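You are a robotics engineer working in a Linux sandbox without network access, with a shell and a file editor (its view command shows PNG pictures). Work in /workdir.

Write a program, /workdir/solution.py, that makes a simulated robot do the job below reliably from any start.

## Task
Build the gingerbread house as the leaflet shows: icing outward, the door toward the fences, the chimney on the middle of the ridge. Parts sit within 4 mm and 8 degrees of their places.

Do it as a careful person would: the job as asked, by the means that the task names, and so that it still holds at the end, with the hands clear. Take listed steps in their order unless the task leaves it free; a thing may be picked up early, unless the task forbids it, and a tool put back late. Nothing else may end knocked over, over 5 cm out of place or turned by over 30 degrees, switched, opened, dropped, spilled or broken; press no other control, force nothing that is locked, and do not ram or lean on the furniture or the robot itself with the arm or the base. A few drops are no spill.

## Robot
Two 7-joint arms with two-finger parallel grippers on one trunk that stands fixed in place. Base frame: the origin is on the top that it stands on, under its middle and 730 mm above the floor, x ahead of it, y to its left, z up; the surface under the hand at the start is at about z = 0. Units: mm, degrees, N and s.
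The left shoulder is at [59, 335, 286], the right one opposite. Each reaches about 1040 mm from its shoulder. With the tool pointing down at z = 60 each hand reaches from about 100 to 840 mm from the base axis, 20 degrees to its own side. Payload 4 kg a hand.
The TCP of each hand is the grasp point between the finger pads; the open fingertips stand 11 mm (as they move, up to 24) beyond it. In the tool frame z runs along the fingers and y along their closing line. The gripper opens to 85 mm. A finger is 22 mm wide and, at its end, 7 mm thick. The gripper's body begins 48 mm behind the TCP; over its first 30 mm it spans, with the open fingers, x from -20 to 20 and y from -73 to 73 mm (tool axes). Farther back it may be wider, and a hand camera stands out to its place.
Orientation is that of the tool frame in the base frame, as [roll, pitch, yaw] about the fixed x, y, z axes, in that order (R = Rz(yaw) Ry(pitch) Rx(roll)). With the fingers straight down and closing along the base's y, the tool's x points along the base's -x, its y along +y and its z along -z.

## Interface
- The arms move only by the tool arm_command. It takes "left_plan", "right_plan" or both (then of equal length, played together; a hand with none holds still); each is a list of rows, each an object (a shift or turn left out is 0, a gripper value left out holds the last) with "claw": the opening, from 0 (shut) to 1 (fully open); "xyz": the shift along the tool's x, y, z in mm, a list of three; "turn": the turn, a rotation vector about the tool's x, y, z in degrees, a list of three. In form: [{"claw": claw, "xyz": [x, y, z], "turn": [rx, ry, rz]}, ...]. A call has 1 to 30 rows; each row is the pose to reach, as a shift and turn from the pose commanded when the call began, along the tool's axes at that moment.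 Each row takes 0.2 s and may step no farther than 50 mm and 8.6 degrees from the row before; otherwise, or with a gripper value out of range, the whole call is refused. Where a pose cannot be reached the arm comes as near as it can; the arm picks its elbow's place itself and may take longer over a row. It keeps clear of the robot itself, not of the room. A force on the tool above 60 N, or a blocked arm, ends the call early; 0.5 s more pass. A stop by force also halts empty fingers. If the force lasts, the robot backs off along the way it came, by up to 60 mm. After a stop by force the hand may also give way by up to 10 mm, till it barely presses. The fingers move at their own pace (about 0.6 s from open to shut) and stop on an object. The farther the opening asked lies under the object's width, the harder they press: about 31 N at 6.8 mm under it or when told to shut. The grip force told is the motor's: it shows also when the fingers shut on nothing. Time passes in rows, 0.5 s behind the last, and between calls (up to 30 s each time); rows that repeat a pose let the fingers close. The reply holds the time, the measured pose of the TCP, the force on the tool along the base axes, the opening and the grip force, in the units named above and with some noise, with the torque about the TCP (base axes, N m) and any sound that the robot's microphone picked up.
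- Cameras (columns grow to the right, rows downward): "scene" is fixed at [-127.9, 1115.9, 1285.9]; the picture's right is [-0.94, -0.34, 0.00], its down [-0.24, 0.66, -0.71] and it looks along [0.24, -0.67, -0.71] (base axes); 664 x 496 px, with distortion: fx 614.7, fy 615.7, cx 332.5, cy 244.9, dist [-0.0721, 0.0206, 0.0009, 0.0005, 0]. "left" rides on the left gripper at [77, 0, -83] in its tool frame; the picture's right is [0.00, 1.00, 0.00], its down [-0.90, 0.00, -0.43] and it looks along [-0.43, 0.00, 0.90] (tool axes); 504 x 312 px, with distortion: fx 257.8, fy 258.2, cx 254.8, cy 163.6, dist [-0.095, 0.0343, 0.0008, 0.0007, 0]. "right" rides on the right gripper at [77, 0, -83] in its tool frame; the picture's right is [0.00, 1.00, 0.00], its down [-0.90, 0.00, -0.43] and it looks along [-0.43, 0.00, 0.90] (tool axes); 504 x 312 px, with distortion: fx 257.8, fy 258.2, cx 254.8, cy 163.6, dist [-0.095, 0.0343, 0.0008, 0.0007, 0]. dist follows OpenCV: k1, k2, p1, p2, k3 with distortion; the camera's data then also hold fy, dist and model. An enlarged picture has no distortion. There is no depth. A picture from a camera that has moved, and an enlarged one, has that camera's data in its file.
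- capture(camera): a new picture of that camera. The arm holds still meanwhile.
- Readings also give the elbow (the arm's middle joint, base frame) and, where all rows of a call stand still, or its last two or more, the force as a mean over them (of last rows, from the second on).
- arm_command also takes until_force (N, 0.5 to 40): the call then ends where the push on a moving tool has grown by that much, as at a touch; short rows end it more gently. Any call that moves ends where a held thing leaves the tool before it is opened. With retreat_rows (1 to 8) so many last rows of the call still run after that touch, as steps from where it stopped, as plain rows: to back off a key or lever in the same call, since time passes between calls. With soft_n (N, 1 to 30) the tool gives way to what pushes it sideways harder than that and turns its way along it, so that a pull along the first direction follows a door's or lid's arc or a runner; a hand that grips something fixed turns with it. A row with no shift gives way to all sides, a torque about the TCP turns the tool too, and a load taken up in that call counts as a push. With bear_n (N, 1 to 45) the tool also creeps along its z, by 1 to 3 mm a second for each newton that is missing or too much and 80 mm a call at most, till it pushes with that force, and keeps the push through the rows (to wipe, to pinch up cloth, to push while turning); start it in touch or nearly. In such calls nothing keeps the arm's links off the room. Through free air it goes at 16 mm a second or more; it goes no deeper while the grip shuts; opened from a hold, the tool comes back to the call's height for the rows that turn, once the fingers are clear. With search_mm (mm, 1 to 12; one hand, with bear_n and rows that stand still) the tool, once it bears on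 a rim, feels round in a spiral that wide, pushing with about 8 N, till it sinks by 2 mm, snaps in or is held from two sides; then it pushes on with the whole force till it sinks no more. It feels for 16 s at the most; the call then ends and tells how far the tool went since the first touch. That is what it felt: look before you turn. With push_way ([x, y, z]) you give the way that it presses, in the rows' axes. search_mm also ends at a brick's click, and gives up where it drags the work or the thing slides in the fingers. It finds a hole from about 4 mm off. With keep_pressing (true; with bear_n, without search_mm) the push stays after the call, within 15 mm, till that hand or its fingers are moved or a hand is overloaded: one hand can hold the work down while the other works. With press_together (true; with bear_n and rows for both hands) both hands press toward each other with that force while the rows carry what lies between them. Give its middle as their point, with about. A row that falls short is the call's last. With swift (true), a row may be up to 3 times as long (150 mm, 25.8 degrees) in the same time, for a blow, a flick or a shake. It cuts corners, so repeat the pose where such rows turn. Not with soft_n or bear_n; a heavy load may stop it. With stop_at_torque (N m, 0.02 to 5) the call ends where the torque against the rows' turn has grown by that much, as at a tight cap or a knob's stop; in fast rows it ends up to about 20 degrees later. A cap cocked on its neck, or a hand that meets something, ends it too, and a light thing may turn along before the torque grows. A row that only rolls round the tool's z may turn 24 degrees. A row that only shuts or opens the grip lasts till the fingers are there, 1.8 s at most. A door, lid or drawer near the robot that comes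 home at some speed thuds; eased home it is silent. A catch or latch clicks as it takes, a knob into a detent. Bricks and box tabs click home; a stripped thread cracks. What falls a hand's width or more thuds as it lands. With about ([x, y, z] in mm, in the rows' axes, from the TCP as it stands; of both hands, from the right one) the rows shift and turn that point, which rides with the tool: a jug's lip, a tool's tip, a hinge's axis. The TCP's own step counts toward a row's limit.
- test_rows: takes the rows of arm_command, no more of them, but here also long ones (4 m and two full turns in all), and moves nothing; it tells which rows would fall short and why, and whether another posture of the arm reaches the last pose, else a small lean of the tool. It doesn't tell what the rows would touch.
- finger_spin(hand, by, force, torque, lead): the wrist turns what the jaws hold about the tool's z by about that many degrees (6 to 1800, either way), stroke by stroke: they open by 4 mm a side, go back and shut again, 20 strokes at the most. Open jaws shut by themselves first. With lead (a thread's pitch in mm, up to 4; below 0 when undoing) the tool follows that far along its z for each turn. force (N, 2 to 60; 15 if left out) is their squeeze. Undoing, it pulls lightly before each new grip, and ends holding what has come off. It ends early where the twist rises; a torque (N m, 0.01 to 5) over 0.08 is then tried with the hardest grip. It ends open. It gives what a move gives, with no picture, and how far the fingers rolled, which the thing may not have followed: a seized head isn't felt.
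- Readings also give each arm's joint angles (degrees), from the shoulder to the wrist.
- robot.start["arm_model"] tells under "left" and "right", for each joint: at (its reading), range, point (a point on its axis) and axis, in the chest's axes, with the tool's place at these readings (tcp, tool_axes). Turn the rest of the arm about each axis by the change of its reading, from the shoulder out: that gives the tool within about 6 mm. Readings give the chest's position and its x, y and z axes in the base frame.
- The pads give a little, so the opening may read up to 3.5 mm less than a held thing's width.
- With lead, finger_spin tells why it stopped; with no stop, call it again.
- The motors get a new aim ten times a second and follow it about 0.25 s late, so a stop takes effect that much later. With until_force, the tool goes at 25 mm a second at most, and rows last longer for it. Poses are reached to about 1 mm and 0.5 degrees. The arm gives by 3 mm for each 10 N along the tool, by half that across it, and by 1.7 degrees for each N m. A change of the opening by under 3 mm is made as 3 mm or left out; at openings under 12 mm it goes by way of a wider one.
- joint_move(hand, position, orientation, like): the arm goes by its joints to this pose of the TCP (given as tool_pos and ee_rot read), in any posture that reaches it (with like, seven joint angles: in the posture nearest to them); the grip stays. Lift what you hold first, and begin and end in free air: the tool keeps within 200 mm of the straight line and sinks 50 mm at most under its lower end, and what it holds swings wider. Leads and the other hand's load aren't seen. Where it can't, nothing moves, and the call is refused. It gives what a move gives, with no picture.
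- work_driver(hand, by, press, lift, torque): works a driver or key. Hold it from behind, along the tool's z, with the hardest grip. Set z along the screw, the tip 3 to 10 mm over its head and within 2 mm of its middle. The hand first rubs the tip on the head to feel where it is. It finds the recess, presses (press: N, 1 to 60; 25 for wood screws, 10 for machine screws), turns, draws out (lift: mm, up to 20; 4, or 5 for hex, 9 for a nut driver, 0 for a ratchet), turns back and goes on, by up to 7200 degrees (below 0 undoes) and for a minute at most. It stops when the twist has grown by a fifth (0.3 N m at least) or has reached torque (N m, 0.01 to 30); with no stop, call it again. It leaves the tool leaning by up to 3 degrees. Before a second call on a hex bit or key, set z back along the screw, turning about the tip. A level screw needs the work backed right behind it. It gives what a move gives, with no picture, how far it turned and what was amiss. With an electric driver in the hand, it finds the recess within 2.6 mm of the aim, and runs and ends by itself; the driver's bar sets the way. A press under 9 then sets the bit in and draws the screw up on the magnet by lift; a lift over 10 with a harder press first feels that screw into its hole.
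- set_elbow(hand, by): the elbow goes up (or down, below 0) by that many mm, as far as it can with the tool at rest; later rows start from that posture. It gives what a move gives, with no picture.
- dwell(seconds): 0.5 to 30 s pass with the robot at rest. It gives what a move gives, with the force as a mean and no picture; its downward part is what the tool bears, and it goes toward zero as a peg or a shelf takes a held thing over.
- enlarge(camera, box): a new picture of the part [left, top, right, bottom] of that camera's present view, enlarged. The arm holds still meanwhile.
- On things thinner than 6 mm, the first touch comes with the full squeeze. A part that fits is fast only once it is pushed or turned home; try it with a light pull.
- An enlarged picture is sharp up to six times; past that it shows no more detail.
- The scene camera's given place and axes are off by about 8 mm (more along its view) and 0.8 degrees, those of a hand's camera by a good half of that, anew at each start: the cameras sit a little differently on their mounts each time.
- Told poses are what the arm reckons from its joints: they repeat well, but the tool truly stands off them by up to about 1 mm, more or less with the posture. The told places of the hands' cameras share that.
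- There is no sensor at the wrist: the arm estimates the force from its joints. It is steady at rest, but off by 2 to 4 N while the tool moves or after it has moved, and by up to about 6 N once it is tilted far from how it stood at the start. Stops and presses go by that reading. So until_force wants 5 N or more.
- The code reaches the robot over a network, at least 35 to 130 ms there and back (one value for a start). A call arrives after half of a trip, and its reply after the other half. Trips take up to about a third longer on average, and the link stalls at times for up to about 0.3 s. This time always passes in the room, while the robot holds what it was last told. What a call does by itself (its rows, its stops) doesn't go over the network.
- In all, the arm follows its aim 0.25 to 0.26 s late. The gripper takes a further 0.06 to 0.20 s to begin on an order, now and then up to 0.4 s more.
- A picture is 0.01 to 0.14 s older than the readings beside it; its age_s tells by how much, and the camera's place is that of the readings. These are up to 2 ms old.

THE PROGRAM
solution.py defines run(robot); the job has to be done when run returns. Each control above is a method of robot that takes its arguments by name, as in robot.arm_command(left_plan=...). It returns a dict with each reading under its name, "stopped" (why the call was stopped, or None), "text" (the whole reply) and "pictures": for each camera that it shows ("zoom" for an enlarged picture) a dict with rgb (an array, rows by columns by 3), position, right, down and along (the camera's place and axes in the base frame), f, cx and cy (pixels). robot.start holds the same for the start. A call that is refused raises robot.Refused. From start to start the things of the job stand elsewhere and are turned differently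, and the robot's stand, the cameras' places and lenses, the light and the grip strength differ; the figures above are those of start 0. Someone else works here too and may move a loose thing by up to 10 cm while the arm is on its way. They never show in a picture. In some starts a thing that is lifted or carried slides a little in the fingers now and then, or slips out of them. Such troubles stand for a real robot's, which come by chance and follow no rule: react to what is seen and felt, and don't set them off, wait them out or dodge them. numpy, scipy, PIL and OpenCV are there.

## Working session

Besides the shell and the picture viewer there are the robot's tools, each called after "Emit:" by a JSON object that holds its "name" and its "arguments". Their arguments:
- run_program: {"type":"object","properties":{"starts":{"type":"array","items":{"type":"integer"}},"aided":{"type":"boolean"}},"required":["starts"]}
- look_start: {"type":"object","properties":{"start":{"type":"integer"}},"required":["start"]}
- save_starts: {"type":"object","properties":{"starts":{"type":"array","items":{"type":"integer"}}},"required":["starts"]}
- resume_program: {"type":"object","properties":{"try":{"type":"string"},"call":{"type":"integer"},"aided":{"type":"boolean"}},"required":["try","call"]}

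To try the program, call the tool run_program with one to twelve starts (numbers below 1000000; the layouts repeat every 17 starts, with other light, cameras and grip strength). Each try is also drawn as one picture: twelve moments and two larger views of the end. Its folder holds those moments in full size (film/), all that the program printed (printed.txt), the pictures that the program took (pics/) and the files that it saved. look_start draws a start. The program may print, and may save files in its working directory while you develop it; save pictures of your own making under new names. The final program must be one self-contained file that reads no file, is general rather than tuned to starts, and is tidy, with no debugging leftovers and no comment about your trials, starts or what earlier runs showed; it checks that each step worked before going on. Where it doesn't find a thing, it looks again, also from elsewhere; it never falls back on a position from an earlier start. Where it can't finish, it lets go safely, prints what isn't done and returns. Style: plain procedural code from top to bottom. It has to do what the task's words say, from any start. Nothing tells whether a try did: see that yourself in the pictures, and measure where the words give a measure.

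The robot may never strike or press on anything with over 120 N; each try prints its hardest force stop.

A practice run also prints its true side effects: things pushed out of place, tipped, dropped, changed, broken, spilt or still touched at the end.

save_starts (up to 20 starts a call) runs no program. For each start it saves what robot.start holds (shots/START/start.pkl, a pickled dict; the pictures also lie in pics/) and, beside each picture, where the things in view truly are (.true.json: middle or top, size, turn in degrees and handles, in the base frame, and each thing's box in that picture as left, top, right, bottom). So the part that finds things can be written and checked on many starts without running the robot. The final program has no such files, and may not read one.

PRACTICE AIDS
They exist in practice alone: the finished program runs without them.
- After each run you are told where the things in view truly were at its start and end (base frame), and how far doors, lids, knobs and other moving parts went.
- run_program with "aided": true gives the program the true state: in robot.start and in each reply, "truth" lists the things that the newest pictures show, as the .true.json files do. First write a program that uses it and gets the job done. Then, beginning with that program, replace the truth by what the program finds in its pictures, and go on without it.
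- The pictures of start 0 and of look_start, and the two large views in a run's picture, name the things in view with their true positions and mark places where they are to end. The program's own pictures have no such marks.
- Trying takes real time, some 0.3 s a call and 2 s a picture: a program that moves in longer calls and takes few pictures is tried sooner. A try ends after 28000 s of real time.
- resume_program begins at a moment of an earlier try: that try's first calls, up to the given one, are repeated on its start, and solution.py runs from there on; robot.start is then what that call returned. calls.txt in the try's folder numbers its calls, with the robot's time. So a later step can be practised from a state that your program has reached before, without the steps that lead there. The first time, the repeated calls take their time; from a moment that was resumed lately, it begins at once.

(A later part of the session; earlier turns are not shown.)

```bash
cd /workdir/dev && cat g_build.py
```

```text
# ---------------------------------------------------------------- grips and ways

def grips(point, yaws, leans, depth, width, cost=0., top=np.eye(4)):
    """Grips from a piece's top whose fingertips end `depth` beyond a point; at yaw 0 they close along its y."""
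    return [dict(pose=shift(*point) @ top @ turn(z=yaw) @ turn(y=180 + lean) @ shift(z=depth - fingertip(width)),
                 width=width, cost=cost + abs(lean) / 20) for yaw in yaws for lean in leans]


def face_grips(z, depth, aside=0):
    """Grips on the faces of a standing plate, in its middle and to either side of that."""
    return [g for y in {0, aside, -aside} for g in grips((0, y, z), FACES, SLIGHT, depth, 7, abs(y) / 8)]


def edge_grips(y, z, yaw, width):
    """Grips on the edges of a plate that lies on either face."""
    return [g for side, mirror, lean in product((1, -1), (1, -1) if y else [1], (0, 15, -15))
            for g in grips((-2 * side, y * mirror, z), (yaw * mirror * side, yaw * mirror * side + 180), [lean],
                           -abs(lean) / 7, width, 3, turn(y=90 * side))]


FACES, ENDS, ROUND = (90, 270), (0, 180), range(0, 360, 30)
SLIGHT, STEEP, BELOW = (0, 15, -15, 30, -30), (0, 20, -20, 45, -45, 60, -60), (70, -70, 90, -90, 110, -110, 180)
GABLE = face_grips(103, 19)
GRIPS = {
    'door gable': GABLE,
    'window gable': GABLE,
    'wall': face_grips(52, 19, 14) + edge_grips(25, 36.5, 90, 73),
    'roof': grips((0, 0, 16), ROUND, [0], 6.5, 21) + grips((0, 0, 17), ROUND, [20, -20], 3.5, 21, 4),
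    'chimney': (grips((0, 0, 31), FACES, STEEP, 10, 28.5) + grips((0, 0, 31), ENDS, STEEP, 10, 34.5, .5)
                + grips((0, 0, 39), FACES, STEEP, 8, 28.5, 2) + grips((0, 0, 39), ENDS, STEEP, 8, 34.5, 2.5)
                + grips((0, 0, 14), FACES, BELOW, 8, 26) + grips((0, 0, 14), ENDS, BELOW, 6, 32)),
    'fir': face_grips(60, 19) + edge_grips(0, 4, 0, 18),
    'lamp': grips((0, 0, 67.5), ROUND, STEEP[:5], 12, 17) + grips((0, 0, 30), ROUND, (90, -90), 3.5, 9.5),
    'fence': face_grips(32, 12, 12) + grips((0, 0, 30), ENDS, SLIGHT, 10, 70, 2.5) + edge_grips(22, 20, 90, 40) + edge_grips(0, 14, 0, 70),
}

# The last poses on the way into place, as shifts and turns from it. A wall goes down between the gables at a slant.
SLOT = [(0, 0, 18, 0, 0, 0), (0, 0, 0, 0, 0, 0)]
WAYS = {'wall': [(0, 0, 20, 0, 0, 25), *SLOT], 'roof': [(-2.5, 0, 4, 0, 0, 0), (-.5, 0, .4, 0, 0, 0)],
        'chimney': [(0, 0, 7, 0, 0, 0), (0, 0, .5, 0, 0, 0)]}
NUDGES = [(0, 0), (1, 0), (-1, 0), (0, 1.1), (0, -1.1), (1.8, .8), (-1.8, -.8)]


def goal_of(piece):
    return S['base'] @ piece['goal']


def way_in(piece):
    return [goal_of(piece) @ step_of(d) for d in WAYS.get(piece['kind'], SLOT)]


def taking(hand, piece, grip):
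    """The room for taking a piece with a grip, and the tool's poses before, at and after that."""
    at, solids, wide = piece['T'] @ grip['pose'], standing(piece), hand_balls(min(grip['width'] + 16, 85))
    up = piece['T'][:3, 2] if piece['T'][2, 2] > .9 and piece['kind'] in FOOT else UP
    before = stand_off(hand, at, -at[:3, 2], wide, standing())
    after = before is not None and stand_off(hand, at, up, loaded(grip['width'], piece['kind'], inv(grip['pose'])), solids)
    if before is None or after is None:
        return -99., None
    room = min(room_along(hand, [before, at], wide, solids), room_along(hand, [at, after], hand_balls(grip['width']), solids))
    return room, [before, at, after]


def setting(hand, piece, way, in_hand, width):
    """The room for setting a held piece down along a way, and the tool's poses over it, on it and after it."""
    kind, solids, wide = piece['kind'], standing(piece), hand_balls(min(width + 12, 85))
    poses = [T @ inv(in_hand) for T in way]
    hover = stand_off(hand, poses[0], UP, loaded(width, kind, in_hand), solids)
    away = stand_off(hand, poses[-1], -poses[-1][:3, 2], wide, solids + solids_of(kind, way[-1]))
    if hover is None or away is None:
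        return -99., None
    room = min(room_along(hand, [hover, *poses], hand_balls(width), solids), room_along(hand, [poses[-1], away], wide, solids))
    return room, [hover, *poses, away]


def roomiest(options, room_of):
    """Of options that begin with a cost, the one with the most room (8 mm are enough) less its cost."""
    best, score = None, -np.inf
    for option in sorted(options, key=lambda o: o[0]):
        if 8 - option[0] <= score:
            break
        room = room_of(*option[1:])
        if room > .5 and min(room, 8) - option[0] > score:
            best, score = option[1:], min(room, 8) - option[0]
    return best


def best_way_round(hand, piece, way, in_hand, width):
    """Of the like ways round in which a held piece may be set down, the best as a pose in the hand; or None."""
    now, options = np.array(S['reading'][hand + '_joint angles']), []
    for same in MODELS[piece['kind']]['same']:
        q = joints_for(hand, way[-1] @ inv(in_hand @ same))
        options += [(np.abs(q - now).max() / 150, in_hand @ same)] if q is not None else []
    best = roomiest(options, lambda held: setting(hand, piece, way, held, width)[0])
    return best and best[0]


def swept(T, opening, back):
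    return np.vstack([moved_balls(T @ shift(z=-d), hand_balls(min(opening, 85))) for d in np.arange(0, back + 1, 6)])


def meeting(hand, piece, in_hand, width):
    """A grip with which the other hand can take a held piece over and set it down, and where that can be; or None."""
    other, kind, solids, options = OTHER[hand], piece['kind'], standing(piece), []
    holding, leaving = swept(inv(in_hand), width, 0), swept(inv(in_hand), width + 12, 48)
    for grip in GRIPS[kind]:
        gap = min(ball_gap(holding, swept(grip['pose'], grip['width'] + 12, 48)).min(),
                  ball_gap(leaving, swept(grip['pose'], grip['width'], 0)).min())
        options += [(grip['cost'] - min(gap, 12) / 2, grip)] if gap > 3 else []
    spots = np.random.default_rng(1).uniform([-130, -240, 70], [60, 240, 280], (3000, 3))
    poses = [S['base'] @ shift(*spot) @ turn(*turned) @ shift(*-MODELS[kind]['mid'])
             for spot, turned in zip(spots, Rotation.random(len(spots), 1).as_rotvec(degrees=True))]
    poses = [(T, q) for T in poses for q in [joints_for(hand, T @ inv(in_hand))] if q is not None]
    for _, grip in sorted(options, key=lambda o: o[0]):
        if best_way_round(other, piece, way_in(piece), inv(grip['pose']), grip['width']) is None:
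            continue
        both = [(T, q, r) for T, q in poses for r in [joints_for(other, T @ grip['pose'])] if r is not None]
        for T, q, r in sorted(both, key=lambda b: b[0][2, 3] / 2 + np.abs(b[1][4:]).sum() / 3 + np.abs(b[2][4:]).sum() / 3):
            giver, taker = T @ inv(in_hand), T @ grip['pose']
            rooms = (room_along(hand, [giver, giver @ shift(z=-60)], loaded(width, kind, in_hand), solids),
                     room_along(other, [taker, taker @ shift(z=-60)], hand_balls(85), solids),
                     ball_gap(arm_at(hand, q, hand_balls(width)[-8:]), arm_at(other, r, hand_balls(width)[-8:])).min())
            if min(rooms) > 25:
                return grip, T
    return None


def choose_grip(piece):
    """The hand and grip that take a piece to its place, or else to where the other hand can take it over; or None."""
    firsts, options = [], []
    for hand, grip in product(SIDE, GRIPS[piece['kind']]):
        q = joints_for(hand, piece['T'] @ grip['pose'])
        if q is None:
            continue
        cost = grip['cost'] + (hand != nearer_hand(piece['T'][:3, 3]))
        firsts.append((cost + max(q[1], 30) / 20 + abs(q[6]) / 150, hand, grip))
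        for same in MODELS[piece['kind']]['same']:
            r = joints_for(hand, goal_of(piece) @ same @ grip['pose'])
            if r is not None:
                options.append((cost + np.abs(q - r).max() / 150 + max(q[1], r[1], 30) / 20, hand, grip, inv(same @ grip['pose'])))

    def direct(hand, grip, in_hand):
        room = taking(hand, piece, grip)[0]
        return room if room < .5 else min(room, setting(hand, piece, way_in(piece), in_hand, grip['width'])[0])

    def handed_over(hand, grip):
        room = taking(hand, piece, grip)[0]
        return room if room > .5 and meeting(hand, piece, inv(grip['pose']), grip['width']) else -99.

    best = roomiest(options, direct) or roomiest(firsts, handed_over)
    return best and best[:2]


# ---------------------------------------------------------------- handling

def squeeze(hand, width):
    """Grips just hard enough to carry a piece, since gingerbread dents. Tells whether the fingers met it."""
    enough, unders = (2, (1, 1, 1.2, 1.4, 1.7, 2.2, 3)) if width < 10 else (5, (3, 3.5, 4, 5, 6))
    for under in unders:
        jaws(hand, width - under)
        if S['reading'][hand + '_grasp_force'] > enough:
            return S['reading'][hand + '_opening'] < width + 3
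        jaws(hand, width + 8)
    return False


def hold(hand, piece, width):
    piece.update({'in hand': inv(tool(hand)) @ piece['T'], 'width': width, 'opening': S['reading'][hand + '_opening']})
    S['held'][hand] = piece


def let_go(hand, width):
    S['held'].pop(hand, None)
    jaws(hand, width + 4)
    jaws(hand, width + 12)


def still_there(hand, piece, views):
    """Sees from where the hand is that a piece has not been moved, and refines its pose."""
    kind, T, solids = piece['kind'], piece['T'], standing(piece)
    view = close_up(hand, kind, T)
    seen, share, count = fit(kind, T, [view], solids, (2, 2, 2, 2, 2, 2), (4, 2.5, 1.5))
    if count > 15 and (share < .3 or np.linalg.norm(middle(kind, seen) - middle(kind, T)) > 5):
        return False
    views.append(view)
    piece['T'] = fit(kind, T, views, solids, (3, 3, 3, 3, 3, 3), (2.5, 1.5, 1.5))[0]
    return True


def close_in(hand, at):
    """Moves the open fingers onto the line of a grip and then along it. Tells whether they got there."""
    glide(hand, at @ shift(z=apart(at, S['aim'][hand])[2]))
    return glide(hand, at, 4, True) or np.linalg.norm(apart(at, tool(hand))[:3]) < 2.5


def pick(piece):
    """Finds a piece, takes it and lifts it clear. Gives the hand that holds it."""
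    views = locate(piece)
    choice = choose_grip(piece)
    if not choice:
        raise Hitch('there is no room to take it')
    hand, grip = choice
    before, at, after = taking(hand, piece, grip)[1]
    jaws(hand, grip['width'] + 16)
    claim(hand, [before, at, after], riding_on(hand))
    travel(hand, before)
    if not still_there(hand, piece, views):
        raise Hitch('it has been moved')
    if not (close_in(hand, piece['T'] @ grip['pose']) and still_there(hand, piece, views) and squeeze(hand, grip['width'])):
        jaws(hand, grip['width'] + 16)
        glide(hand, before)
        raise Hitch('the fingers missed it')
    hold(hand, piece, grip['width'])
    piece['taken from'] = piece['T']
    glide(hand, shift(*after[:3, 3] - at[:3, 3]) @ S['aim'][hand], 6)
    return hand


def watch(piece):
    """Views of a piece from both hands, tied to the base."""
    return [anchored(close_up(hand, piece['kind'], piece['T']), standing()) for hand in SIDE]


def measure_held(hand, piece):
    """Measures how a piece sits in the fingers; it may have slid or swung in them, and it is squashed a little."""
    T, squash = tool(hand), np.diag([1, 1 - .005 * S['reading'][hand + '_grasp_force'], 1, 1])
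    slips = [(slide, swing) for swing in (0, 9, -9, 20, -20, 35, -35) for slide in (0, 8, 16)]
    starts = [shift(z=-slide) @ T @ turn(y=swing) @ squash @ piece['in hand'] for slide, swing in slips]
    seen, sure = best_fit(piece['kind'], starts, watch(piece), standing(piece), (4, 1, 5, 1, 8, 1), T)
    if sure < .35:
        raise Hitch('it cannot be made out in the fingers')
    piece['in hand'] = step_of(apart(T @ squash, seen))
    piece['T'] = T @ piece['in hand']


def present(hand, piece, poses, watched):
    """Carries a piece to the first of some poses of the tool, brings the other camera up, and measures the piece."""
    claim(hand, poses, riding_on(hand))
    travel(hand, poses[0])
    jaws(OTHER[hand], 85)
    hiding = np.vstack([STAND, arm_at(hand, joints_for(hand, watched), hand_balls(piece['width']))])
    look_at(OTHER[hand], piece['kind'], watched @ piece['in hand'], standing(piece), [eye_of(hand, watched)[:3, 3]], hiding)
    measure_held(hand, piece)


def hand_over(hand, piece):
    """Passes a piece to the other hand, which can set it down. Gives that hand."""
    other, found = OTHER[hand], meeting(hand, piece, piece['in hand'], piece['width'])
    if not found:
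        raise Hitch('there is no way to set it down')
    grip, offered = found[0], found[1] @ inv(piece['in hand'])
    present(hand, piece, [offered], offered)
    S['claimed'][hand] = []
    before = piece['T'] @ grip['pose'] @ shift(z=-60)
    jaws(other, grip['width'] + 12)
    travel(other, before)
    measure_held(hand, piece)
    if not (close_in(other, piece['T'] @ grip['pose']) and squeeze(other, grip['width'])):
        jaws(other, grip['width'] + 12)
        glide(other, before)
        raise Hitch('the other hand missed it')
    let_go(hand, piece['width'])
    hold(other, piece, grip['width'])
    glide(hand, S['aim'][hand] @ shift(z=-60), 6)
    measure_held(other, piece)
    return other


def line_up(hand, piece, target, slack):
    """Brings a held piece to a pose by sight, if it can to within slack (mm across, mm along, degrees)."""
    for _ in range(3):
        T = target @ inv(piece['in hand'])
        if np.linalg.norm(apart(target, piece['T'])[3:]) < .5:
            T = shift(*tool(hand)[:3, 3] - S['aim'][hand][:3, 3] + target[:3, 3] - piece['T'][:3, 3]) @ S['aim'][hand]
        free = glide(hand, T, 4, True)
        measure_held(hand, piece)
        d = apart(target, piece['T'])
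        misses = np.array([np.linalg.norm(d[:2]), abs(d[2]), np.linalg.norm(d[3:])]) - slack
        if misses.max() < 0 or not free:
            break
    return misses.max() < 1.5


def sink(hand, piece, above, goal):
    """Lowers a piece that is lined up above its goal, into a slot in two goes. Tells whether it got down."""
    out = unit(above[:3, 3] - goal[:3, 3])

    def height():
        return (piece['T'][:3, 3] - goal[:3, 3]) @ out

    for level in (9.5, 0) if height() > 14 else [0]:
        glide(hand, along_way(S['aim'][hand], out, level - height()), 2, True)
        measure_held(hand, piece)
        if height() > level + 2:
            return False
    return True


def place(hand, piece, way):
    """Carries a piece over the start of a way and sets it down along that, while the other hand's camera watches."""
    in_hand = best_way_round(hand, piece, way, piece['in hand'], piece['width'])
    if in_hand is None:
        raise Hitch('there is no room to set it down')
    piece['in hand'], piece['T'] = in_hand, tool(hand) @ in_hand
    poses = setting(hand, piece, way, in_hand, piece['width'])[1]
    present(hand, piece, poses, poses[-3])
    room, poses = setting(hand, piece, way, piece['in hand'], piece['width'])
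    if room < -1:
        raise Hitch('it has turned too far in the fingers')
    way_back = [poses[0]]
    glide(hand, poses[0])
    for T in way[:-2]:
        if not line_up(hand, piece, T, (1.5, 3, 2)):
            break
        way_back.append(S['aim'][hand])
    else:
        for nudge in NUDGES:
            if not line_up(hand, piece, way[-2] @ shift(*nudge), (.7, 1.2, .9)):
                break
            above = S['aim'][hand]
            if sink(hand, piece, *way[-2:]):
                let_go(hand, piece['width'])
                glide(hand, S['aim'][hand] @ shift(z=apart(*poses[-2:])[2]), 6)
                return
            glide(hand, above, 4)
            measure_held(hand, piece)
    for T in way_back[::-1]:
        glide(hand, T, 4)
    raise Hitch('it does not go in')


def put_back(hand, piece):
    """Lets go of a piece where it was taken from, or else on what lies under it."""
    try:
        place(hand, piece, [shift(z=height) @ piece['taken from'] for height in (18, .5)])
    except Hitch:
        start, drop = S['aim'][hand], 0
        while room_along(hand, [shift(z=-drop - 2) @ start], riding_on(hand), standing(piece)) > 0:
            drop += 2
        glide(hand, shift(z=-drop) @ start, 6, True)
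        let_go(hand, piece['width'])
        glide(hand, S['aim'][hand] @ shift(z=-50), 6)


def off_place(piece):
    """How far a piece is from its place, in mm and degrees."""
    kind, goal = piece['kind'], goal_of(piece)
    turned = min(np.linalg.norm(apart(goal @ same, piece['T'])[3:]) for same in MODELS[kind]['same'])
    return (np.linalg.norm(middle(kind, goal) - middle(kind, piece['T'])),
            angle(goal[:3, 2], piece['T'][:3, 2]) if kind == 'lamp' else turned)


def sits_right(piece, views):
    """Measures a piece that has been set down, which may have tipped since."""
    starts = [piece['T'] @ turn(x, y) for x, y in ((0, 0), (0, 10), (0, -10), (10, 0), (-10, 0))]
    piece['T'], sure = best_fit(piece['kind'], starts, views, standing(piece), (3, 3, 3, 8, 8, 4))
    distance, turned = off_place(piece)
    return sure > .35 and distance < 3.2 and turned < 6


# ---------------------------------------------------------------- the job

def make_pieces():
    """The pieces in the leaflet's order, with their places on the base."""
    sides = (('left', 1), ('right', -1))
    rows = [('door gable', 'door gable', shift(-15.1, 0, -14)),
            ('window gable', 'window gable', shift(85, 0, -14) @ turn(z=180))]
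    rows += [(name + ' wall', 'wall', shift(35, 56.5 * s, -14) @ turn(z=-90 * s)) for name, s in sides]
    rows += [(name + ' roof', 'roof', shift(35, 35.6 * s, 84) @ turn(x=-40 * s) @ turn(z=90 * s)) for name, s in sides]
    rows += [('chimney', 'chimney', shift(35, 0, 112.5))]
    rows += [(name + ' fir', 'fir', shift(-50, 98 * s, -14)) for name, s in sides]
    rows += [('lamp', 'lamp', shift(-53, 40, -14))]
    rows += [(name + ' fence', 'fence', shift(-87, 55 * s, -14)) for name, s in sides]
    return [{'name': name, 'kind': kind, 'goal': goal, 'T': None, 'last seen': goal, 'done': False} for name, kind, goal in rows]


def begin(robot):
    S.clear()
    S.update(robot=robot, reading=robot.start, pieces=make_pieces(), fixed=[], held={})
    S['aim'] = {hand: tool(hand) for hand in SIDE}
    S['jaws'] = {hand: 85 for hand in SIDE}
    S['claimed'] = {hand: [] for hand in SIDE}
    S['mount'] = {hand: np.zeros(6) for hand in SIDE}
    S['balance'] = {hand: np.ones(3, np.float32) for hand in SIDE}
    S['eye'] = {hand: inv(tool(hand)) @ make_view(robot.start['pictures'][hand], hand, STAND)['told'] for hand in SIDE}


def get_bearings():
    S['base'] = find_base()
    S['fixed'] = solids_of('base', S['base'])
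    S['unseen'] = True
    bases, views = [], []
    for hand in ('right', 'left'):
        park(OTHER[hand])
        bases.append(calibrate_camera(hand))
        views += survey(hand)
    S['base'] = between(*bases, .5)
    S['fixed'] = solids_of('base', S['base'])
    S['unseen'] = False
    take_stock(views)


def fit_in(piece):
    """Brings a piece to its place, trying again from wherever it is when a step fails."""
    for _ in range(6):
        try:
            hand = next(iter(S['held']), None) or pick(piece)
            if best_way_round(hand, piece, way_in(piece), piece['in hand'], piece['width']) is None:
                hand = hand_over(hand, piece)
            place(hand, piece, way_in(piece))
            piece['done'] = sits_right(piece, watch(piece))
        except Hitch as hitch:
            print('%s: %s' % (piece['name'], hitch))
        S['claimed'] = {hand: [] for hand in SIDE}
        if piece['done']:
            return
    raise Hitch('giving up at the ' + piece['name'])


def inspect():
    """Looks at the house from all round; pieces that no longer sit right count as not done."""
    views, centre = [], put(S['base'], [0, 0, 50])
    for hand in SIDE:
        park(OTHER[hand])
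        jaws(hand, 85)
        for around, rise in ((-35, 45), (-115, 35)):
            look_along(hand, centre, around * SIDE[hand], rise, 340)
            views.append(anchored(snap(hand, centre, 125), standing()))
    for piece in S['pieces']:
        piece['done'] = piece['done'] and sits_right(piece, views)


def run(robot):
    begin(robot)
    try:
        get_bearings()
        for stage in (S['pieces'][:4], S['pieces']):
            for _ in range(3):
                for piece in stage:
                    if not piece['done']:
                        fit_in(piece)
                inspect()
                if all(piece['done'] for piece in stage):
                    break
    except Hitch as hitch:
        print(hitch)
    try:
        for hand, piece in list(S['held'].items()):
            put_back(hand, piece)
        for hand in SIDE if 'base' in S else []:
            park(hand)
    except Hitch as hitch:
        print(hitch)
    undone = [p['name'] for p in S['pieces'] if not p['done']]
    print('Not done: ' + ', '.join(undone) if undone else 'The house is built.')
```

```bash
cd /workdir/dev && cat c_see.py
```

```text
# ---------------------------------------------------------------- pictures

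def make_view(picture, hand, balls):
    """A picture without distortion, with its camera and the balls that stand for the robot at that moment."""
    f, cx, cy = picture['f'], picture['cx'] - .5, picture['cy'] - .5
    K = np.array([[f, 0, cx], [0, picture.get('fy', f), cy], [0, 0, 1]])
    image = np.ascontiguousarray(picture['rgb'])
    inside = np.ones(image.shape[:2], np.uint8)
    if picture.get('dist') is not None:
        size = (int(image.shape[1] * 2.15), int(image.shape[0] * 2.15))
        lens, K = K, np.array([[2 * f, 0, size[0] / 2], [0, 2 * f, size[1] / 2], [0, 0, 1]])
        maps = cv2.initUndistortRectifyMap(lens, np.array(picture['dist'], float), None, K, size, cv2.CV_32FC1)
        image = cv2.remap(image, *maps, cv2.INTER_CUBIC, borderMode=cv2.BORDER_REPLICATE)
        inside = cv2.remap(inside, *maps, cv2.INTER_NEAREST)
    told = shift(*picture['position'])
    u, _, v = np.linalg.svd(np.array([picture['right'], picture['down'], picture['along']], float).T)
    told[:3, :3] = u @ v
    inside = cv2.erode(inside, np.ones((9, 9), np.uint8), borderValue=0)
    return dict(image=cv2.GaussianBlur(image, (0, 0), .8), inside=inside, K=K, told=told, hand=hand, balls=balls,
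                camera=told @ step_of(S['mount'][hand]))


def project(K, camera, points):
    p = put(inv(camera), points) @ K.T
    return p[..., :2] / np.maximum(p[..., 2:], 1e-3), p[..., 2]


def sample(image, pixels):
    pixels = np.clip(pixels, -1e4, 1e4).astype(np.float32)
    return cv2.remap(image, pixels.reshape(len(pixels), -1, 2), None, cv2.INTER_LINEAR)


def soft(x, low, high):
    return np.clip((x - low) / (high - low), 0, 1)


def tints(rgb, hand):
    """How much each pixel looks like gingerbread, icing, red, green and yellow candy."""
    r, g, b = np.moveaxis(rgb.astype(np.float32) * S['balance'][hand] + np.float32(3), -1, 0)
    red, warm = (r - g) / (r + g), (g - b) / (g + b)
    lit = soft(r + g + b, 30, 60)
    candy, sour = soft(red - warm, .14, .28), soft(red - warm, -.16, -.3)
    return np.stack([soft(1.5 * red - .5 * warm, .09, .27) * (1 - candy) * (1 - sour) * lit,
                     soft(red + warm, .2, .08) * soft(r + g + b, 150, 260),
                     candy * lit, soft(red, .04, -.05) * soft(warm, .12, .22) * lit,
                     sour * soft(red, .02, .06) * soft(red, .32, .2)], -1)


def solids_of(kind, T):
    return [(s, T @ s['at']) for s in MODELS[kind]['slabs']]


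def hidden(points, view, solids):
    """Which points the solids or the robot hide from the camera."""
    eye = view['camera'][:3, 3]
    reach = np.linalg.norm(eye - points, axis=1)
    rays = (eye - points) / reach[:, None]
    to = view['balls'][:, :3] - points[:, None]
    t = np.einsum('nbk,nk->nb', to, rays)
    out = ((t > 0) & (t < reach[:, None]) & ((to * to).sum(-1) - t * t < view['balls'][:, 3] ** 2)).any(1)
    for s, T in solids:
        p, d = put(inv(T), points), rays @ T[:3, :3]
        ends = (s['box'][:, None] - p) / np.where(np.abs(d) < 1e-6, 1e-6, d)
        near, far = np.maximum(ends.min(0).max(1), 0), np.minimum(ends.max(0).min(1), reach)
        i = np.flatnonzero((far - near > .3) & ~out)
        if len(i):
            t = near[i, None] + (far - near)[i, None] * np.linspace(.05, .95, 8)
            q = (p[i, None] + d[i, None] * t[..., None]).reshape(-1, 3)
            out[i] = (slab_gap(s, q).reshape(len(i), -1) < -.15).any(1)
    return out


def facing_edges(kind, eye):
    """The model's edges that show from eye, their places and the way that leads out across each."""
    E = MODELS[kind]['edges']
    sight = unit(eye - E[:, :3])
    f1, f2 = (sight * E[:, 6:9]).sum(1), (sight * E[:, 9:12]).sum(1)
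    keep = np.where(E[:, 12] == OUTLINE, f1 * f2 < 0, f1 > .25) & (np.abs((sight * E[:, 3:6]).sum(1)) < .9)
    E = E[keep]
    across = unit(np.cross(sight[keep], E[:, 3:6]))
    outward = E[:, 9:12] + E[:, 6:9] * (E[:, 12:13] == OUTLINE)
    across *= np.where((across * outward).sum(1) < 0, -1, 1)[:, None]
    return E, E[:, :3] + E[:, 14:15] * across, across


def match(kind, T, view, solids, reach):
    """Seeks each visible edge of a model within reach of where it should lie in a picture.

    Gives rows of the model's point, the edge's normal in the picture, where along that normal it was found,
    mm per pixel, and how sure that is (0 where nothing was found).
    """
    E, local, across = facing_edges(kind, put(inv(T), view['camera'][:3, 3]))
    P = put(T, local)
    pixel, depth = project(view['K'], view['camera'], P)
    keep = (depth > 40) & (sample(view['inside'], pixel)[:, 0] > 0) if len(P) else np.zeros(0, bool)
    if keep.any():
        lifted = local + np.where(E[:, 12:13] == OUTLINE, across * .8, E[:, 6:9] * .5)
        keep[keep] = ~hidden(put(T, lifted[keep]), view, solids_of(kind, T) + solids)
    if keep.sum() < 3:
        return np.zeros((0, 8))
    E, local, P, pixel, depth, across = E[keep], local[keep], P[keep], pixel[keep], depth[keep], across[keep]
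    tangent = unit(project(view['K'], view['camera'], P + E[:, 3:6] @ T[:3, :3].T)[0] - pixel)
    normal = tangent @ [[0, 1], [-1, 0]]
    normal *= np.sign(((project(view['K'], view['camera'], P + across @ T[:3, :3].T)[0] - pixel) * normal).sum(1))[:, None]
    scale = depth / view['K'][0, 0]
    pitch = max(.15, np.median(scale) * .6)
    side = int(round(max(1.3, 2.6 * np.median(scale)) / pitch))
    n = int(np.ceil(reach / pitch)) + 2 * side
    offsets = np.arange(-n, n + 1) * pitch
    line = pixel[:, None] + normal[:, None] * (offsets / scale[:, None])[..., None]
    rgb = np.mean([sample(view['image'], line + (tangent * a / scale[:, None])[:, None]) for a in (-.7, 0, .7)], 0)
    rgb = gaussian_filter1d(rgb, 1., axis=1)
    rows, colour = np.arange(len(E)), E[:, 13].astype(int)
    every = tints(rgb, view['hand'])
    tint, shaded = every[rows, :, colour], .4 * every[..., BROWN] * (colour == RED)[:, None]
    inner, outer = soft(np.roll(tint + shaded, side, 1), .1, .6), np.roll(tint, -side, 1)
    level = np.log(rgb + 12)
    jump = np.roll(level, side, 1) - np.roll(level, -side, 1)
    contrast = np.linalg.norm(jump, axis=-1) + 2 * np.abs(jump[..., 0] - jump[..., 1])
    shape = np.linalg.norm(np.gradient(rgb, axis=1), axis=-1)
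    strength = soft(contrast, .08, .6) * inner * (1 - np.where(colour == BROWN, .5, .8)[:, None] * outer)
    pale = (colour == WHITE) & (E[:, 12] != STRIPE)
    shape[pale] = -np.gradient(rgb[pale, :, 2], axis=1)
    strength[pale] = (soft(jump[..., 2], .04, .3) * inner)[pale]
    thin = E[:, 12] == STRIPE
    wide = int(round(side * .6 + 1.1 / pitch))
    blue = gaussian_filter1d(rgb[thin, :, 2], .6 / pitch, axis=1)
    shape[thin] = 2 * blue - np.roll(blue, wide, 1) - np.roll(blue, -wide, 1)
    strength[thin] = soft(np.log((blue + 12) / (np.maximum(np.roll(blue, wide, 1), np.roll(blue, -wide, 1)) + 12)), .04, .3)
    peak = (shape >= np.roll(shape, 1, 1)) & (shape > np.roll(shape, -1, 1)) & (np.abs(offsets) <= reach)
    peak &= shape > .45 * np.max([np.roll(shape, k, 1) for k in range(-side, side + 1)], 0)
    best = np.argmax(peak * strength * (1 - .5 * (offsets / reach) ** 2), 1).clip(1, 2 * n - 1)
    a, b, c = shape[rows, best - 1], shape[rows, best], shape[rows, best + 1]
    found = offsets[best] + pitch * np.clip(.5 * (a - c) / np.minimum(a - 2 * b + c, -1e-6), -.5, .5)
    return np.c_[local, normal, (pixel * normal).sum(1) + found / scale, scale, (peak * strength)[rows, best]]


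def misses(rows, T, K, camera):
    """How far, in mm, the model's edges lie from those found."""
    return ((project(K, camera, put(T, rows[:, :3]))[0] * rows[:, 3:5]).sum(1) - rows[:, 5]) * rows[:, 6]


def settle(residuals, weights, slack, x, scale):
    """Robust Gauss-Newton steps from x; slack tells how far each unknown is expected to lie from 0."""
    for _ in range(4):
        r = residuals(x)
        J = np.array([residuals(x + .01 * e) - r for e in np.eye(len(x))]).T / .01
        w = weights / (1 + (r / scale) ** 2) ** 2 / (2 * scale) ** 2
        x = x - np.linalg.solve(J.T @ (J * w[:, None]) + np.diag(1 / slack ** 2), J.T @ (w * r) + x / slack ** 2)
    return x


def fit(kind, T, views, solids, slack=(8, 8, 8, 8, 8, 8), reaches=(6, 4, 2.5, 1.5, 1.5), about=None):
    """Fits a model's pose to pictures. Gives the pose, the share of its visible edges found there, and their number.

    slack is along and about the axes of the pose `about`, by default the base frame's axes at the model's middle.
    """
    about = shift(*put(T, MODELS[kind]['mid'])) if about is None else about
    rest, x = inv(about) @ T, np.zeros(6)
    for reach in reaches:
        found = [(match(kind, T, v, solids, reach), v) for v in views]
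        found = [(rows, v) for rows, v in found if len(rows)]
        if not found:
            return T, 0., 0
        every = np.vstack([rows for rows, _ in found])

        def residuals(x):
            pose = about @ step_of(x) @ rest
            return np.concatenate([misses(rows, pose, v['K'], v['camera']) for rows, v in found])

        x = settle(residuals, every[:, 7] / (.5 + every[:, 6]) ** 2, np.array(slack, float), x, reach / 2.5)
        T = about @ step_of(x) @ rest
    return T, float(np.mean(soft(every[:, 7], 0, .3) * soft(np.abs(residuals(x)), 1.3, .6))), len(every)


def calibrate(hand, views, base):
    """Finds how a hand's camera sits on its mount, and the base, from several views of the base."""
    x = np.r_[S['mount'][hand], np.zeros(6), np.zeros(3 * len(views))]
    slack = np.r_[[5] * 3, [.8] * 3, 20, 20, 10, .05, .05, 10, [.15] * 3 * len(views)]

    def camera(x, i):
        return shift(*x[12 + 3 * i:15 + 3 * i]) @ views[i]['told'] @ step_of(x[:6])

    for reach in (12, 8, 5, 3, 2, 1.5):
        for i, v in enumerate(views):
            v['camera'] = camera(x, i)
        found = [match('base', base @ step_of(x[6:12]), v, [], reach) for v in views]

        def residuals(x):
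            pose = base @ step_of(x[6:12])
            return np.concatenate([misses(rows, pose, views[i]['K'], camera(x, i)) for i, rows in enumerate(found)])

        weights = np.concatenate([rows[:, 7] for rows in found])
        x = settle(residuals, weights, slack, x, reach / 2.5)
    S['mount'][hand] = x[:6]
    for v in views:
        v['camera'] = v['told'] @ step_of(x[:6])
    return base @ step_of(x[6:12]), np.mean((weights > .2) & (np.abs(residuals(x)) < .8))


def white_balance(hand, views, base):
    marks = MODELS['base']['marks']
    top = put(base, marks[marks[:, 6] == WHITE, :3])
    rgb = np.vstack([sample(v['image'], project(v['K'], v['camera'], top)[0])[:, 0] for v in views]).astype(float)
    rgb = rgb[rgb.min(1) > 60]
    rgb = rgb[rgb.max(1) <= max(250, np.percentile(rgb.max(1), 20))]
    cast = np.median(rgb / rgb.mean(1, keepdims=True), 0)
    S['balance'][hand] = (1 / cast).astype(np.float32)


def tint_map(view):
    """The tints of a picture at half its size; thin pale lines count as icing."""
    if 'tints' not in view:
        rgb = cv2.pyrDown(view['image'])
        t = tints(rgb, view['hand'])
        blue = np.log(rgb[..., 2] + np.float32(12))
        size = int(view['K'][0, 0] / 170) * 2 + 1
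        line = soft(cv2.morphologyEx(blue, cv2.MORPH_TOPHAT, np.ones((size, size), np.uint8)), .12, .55)
        t[..., WHITE] *= soft(cv2.morphologyEx(blue, cv2.MORPH_BLACKHAT, np.ones((2 * size + 1,) * 2, np.uint8)), .3, .1)
        line = cv2.dilate(line, np.ones((2, 2), np.uint8)) * (1 - t[..., RED])
        t[..., WHITE] = np.maximum(t[..., WHITE], line)
        t = np.dstack([t, line]) * view['inside'][::2, ::2, None]
        view['tints'] = cv2.GaussianBlur(t.astype(np.float32), (0, 0), view['K'][0, 0] / 600)
    return view['tints']


def uncovered(view, solids):
    """A mask at the size of the tints that is 0 where the solids show."""
    mask = view['inside'][::2, ::2].copy()
    for s, T in solids:
        ends = [project(view['K'], view['camera'], put(T, np.c_[np.full(len(s['core']), x), s['core']])) for x in s['box'][:, 0]]
        depth = min(d.min() for _, d in ends)
        if depth > 30:
            a, b = (np.round(p / 2).astype(np.int32) for p, _ in ends)
            for shape in [a, b, *np.stack([a, np.roll(a, 1, 0), np.roll(b, 1, 0), b], 1)]:
                cv2.fillPoly(mask, [shape], 0)
                cv2.polylines(mask, [shape], True, 0, int((s['rounded'] + 1) * view['K'][0, 0] / depth) + 1)
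    return mask


def unexplained(view, solids):
    """The tints of a picture without the known pieces and the base's white, and last where anything can be seen."""
    mask = uncovered(view, [(s, T) for s, T in solids if s['colour'] != WHITE or s['half'] < 5])
    for ball, (pixel, depth) in zip(view['balls'], zip(*project(view['K'], view['camera'], view['balls'][:, :3]))):
        if depth > ball[3] + 15 and ball[2] > 150:
            cv2.circle(mask, np.round(pixel / 2).astype(int).tolist(), int(ball[3] * view['K'][0, 0] / depth / 2), 0, -1)
    t = np.dstack([tint_map(view), np.ones_like(mask)]) * mask[..., None]
    t[..., WHITE] *= uncovered(view, solids)
    return t.astype(np.float32)


def template(kind, T, eye):
    """Points, tints and weights that give a high sum where the model stands as T."""
    eye = put(inv(T), eye)
    marks = MODELS[kind]['marks']
    marks = marks[(unit(eye - marks[:, :3]) * marks[:, 3:6]).sum(1) > .15]
    E, local, across = facing_edges(kind, eye)
    rim = np.c_[local + 5 * across, E[:, 13]][E[:, 12] == OUTLINE][::2]
    rows = [np.zeros((0, 5))]
    for colour in set(marks[:, 6]) - {AROUND}:
        own = marks[marks[:, 6] == colour, :3]
        rest = np.vstack([rim[rim[:, 3] == colour, :3], marks[marks[:, 6] != colour, :3]])
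        for points, weight in ((own, 1), (rest, -1)):
            points = points[::len(points) // 70 + 1]
            if len(points):
                rows.append(np.c_[points, np.tile([colour, weight * min(1, len(own) / 12) / len(points)], (len(points), 1))])
    rows = np.vstack(rows)
    return put(T, rows[:, :3]), rows[:, 3].astype(int), rows[:, 4].astype(np.float32)


def sweep(kind, rests, views, solids, region, count):
    """Slides a model over region (x0, x1, y0, y1) in each of its resting poses; gives the likeliest poses."""
    cell, n = 3., 50
    pad = int(MODELS[kind]['radius'] / cell) + 5
    hits, maps = [], [unexplained(v, solids) for v in views]
    for x0 in np.arange(region[0], region[1], n * cell):
        for y0 in np.arange(region[2], region[3], n * cell):
            middle = shift(x0 + n * cell / 2, y0 + n * cell / 2)
            score, cover = np.zeros((2, len(rests), AROUND, n, n), np.float32)
            for v, tint in zip(views, maps):
                onto = np.diag([.5, .5, 1]) @ v['K'] @ inv(v['camera'])[:3]
                corners = put(middle, np.c_[ring(60, n=6), np.full(6, 30)])
                pixel, depth = project(v['K'], v['camera'], corners)
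                if not (sample(v['inside'], pixel)[:, 0] * (depth > 50) * (depth < 600)).any():
                    continue
                shapes = [template(kind, middle @ T, v['camera'][:3, 3]) for T in rests]
                cells = [np.round((p - middle[:3, 3]) / cell).astype(int) for p, _, _ in shapes]
                levels = np.unique(np.concatenate([c[:, 2] for c in cells]))
                planes = [onto @ [[cell, 0, x0 - pad * cell], [0, cell, y0 - pad * cell], [0, 0, z * cell], [0, 0, 1]] for z in levels]
                stack = np.array([cv2.warpPerspective(tint, H, (n + 2 * pad,) * 2, flags=cv2.INTER_LINEAR | cv2.WARP_INVERSE_MAP)
                                  for H in planes]).transpose(0, 3, 1, 2).copy()
                windows = np.lib.stride_tricks.sliding_window_view(stack, (n, n), (2, 3))
                for k, (c, (_, colour, weight)) in enumerate(zip(cells, shapes)):
                    j, i = (c[:, :2] + pad).clip(0, 2 * pad).T
                    level = np.searchsorted(levels, c[:, 2])
                    for t in set(colour):
                        m = colour == t
                        score[k, t] += np.einsum('m,mij->ij', weight[m], windows[level[m], t, i[m], j[m]])
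                        m = np.flatnonzero(m & (weight > 0))
                        cover[k, t] += weight[m].sum() * windows[level[m[::6]], AROUND, i[m[::6]], j[m[::6]]].mean(0)
            say = cover / (cover + .3)
            score = np.exp((say * np.log(np.maximum(score / (cover + .5), 0) + .03)).sum(1) / (say.sum(1) + 1e-3)) * say.max(1)
            best = score.max(0)
            for i, j in np.argwhere((best == cv2.dilate(best, np.ones((7, 7), np.uint8))) & (best > .08)):
                hits.append((best[i, j], shift(x0 + j * cell, y0 + i * cell) @ rests[score[:, i, j].argmax()]))
    kept = []
    for score, T in sorted(hits, key=lambda h: -h[0]):
        if len(kept) < count and all(np.linalg.norm(put(T, MODELS[kind]['mid']) - put(K, MODELS[kind]['mid'])) > 10 for _, K in kept):
            kept.append((score, T))
    return kept


def looks_right(kind, T, views, solids):
    """How well the colours in the pictures agree with a model at this pose, from 0 to 1."""
    marks = MODELS[kind]['marks']
    marks = marks[marks[:, 6] != AROUND]
    points, seen = put(T, marks[:, :3] + .6 * marks[:, 3:6]), []
    for v in views:
        pixel, depth = project(v['K'], v['camera'], points)
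        ok = (unit(v['camera'][:3, 3] - points) * (marks[:, 3:6] @ T[:3, :3].T)).sum(1) > .3
        ok &= (depth > 40) & (sample(v['inside'], pixel)[:, 0] > 0)
        if ok.any():
            ok[ok] = ~hidden(points[ok], v, solids_of(kind, T) + solids)
        if ok.any():
            colour = marks[ok, 6].astype(int)
            seen.append(np.c_[colour, sample(tint_map(v), pixel[ok] / 2)[np.arange(ok.sum()), 0, colour]])
    seen = np.vstack(seen + [np.zeros((0, 2))])
    shares = [soft(seen[seen[:, 0] == c, 1].mean(), .03, .45) for c in range(AROUND) if (seen[:, 0] == c).sum() > 7]
    return float(np.prod(shares) ** .5) if shares else 0.


def resting(kind, tip, floor, yaws):
    """Poses of a model tipped by `tip`, on a floor, with its middle over the origin, one for each yaw."""
    m = MODELS[kind]
    skin = moved_balls(tip, m['skin'])
    rest = shift(*-put(tip, m['mid'])[:2], floor - (skin[:, 2] - skin[:, 3]).min()) @ tip
    return [turn(z=yaw) @ rest for yaw in yaws]
```

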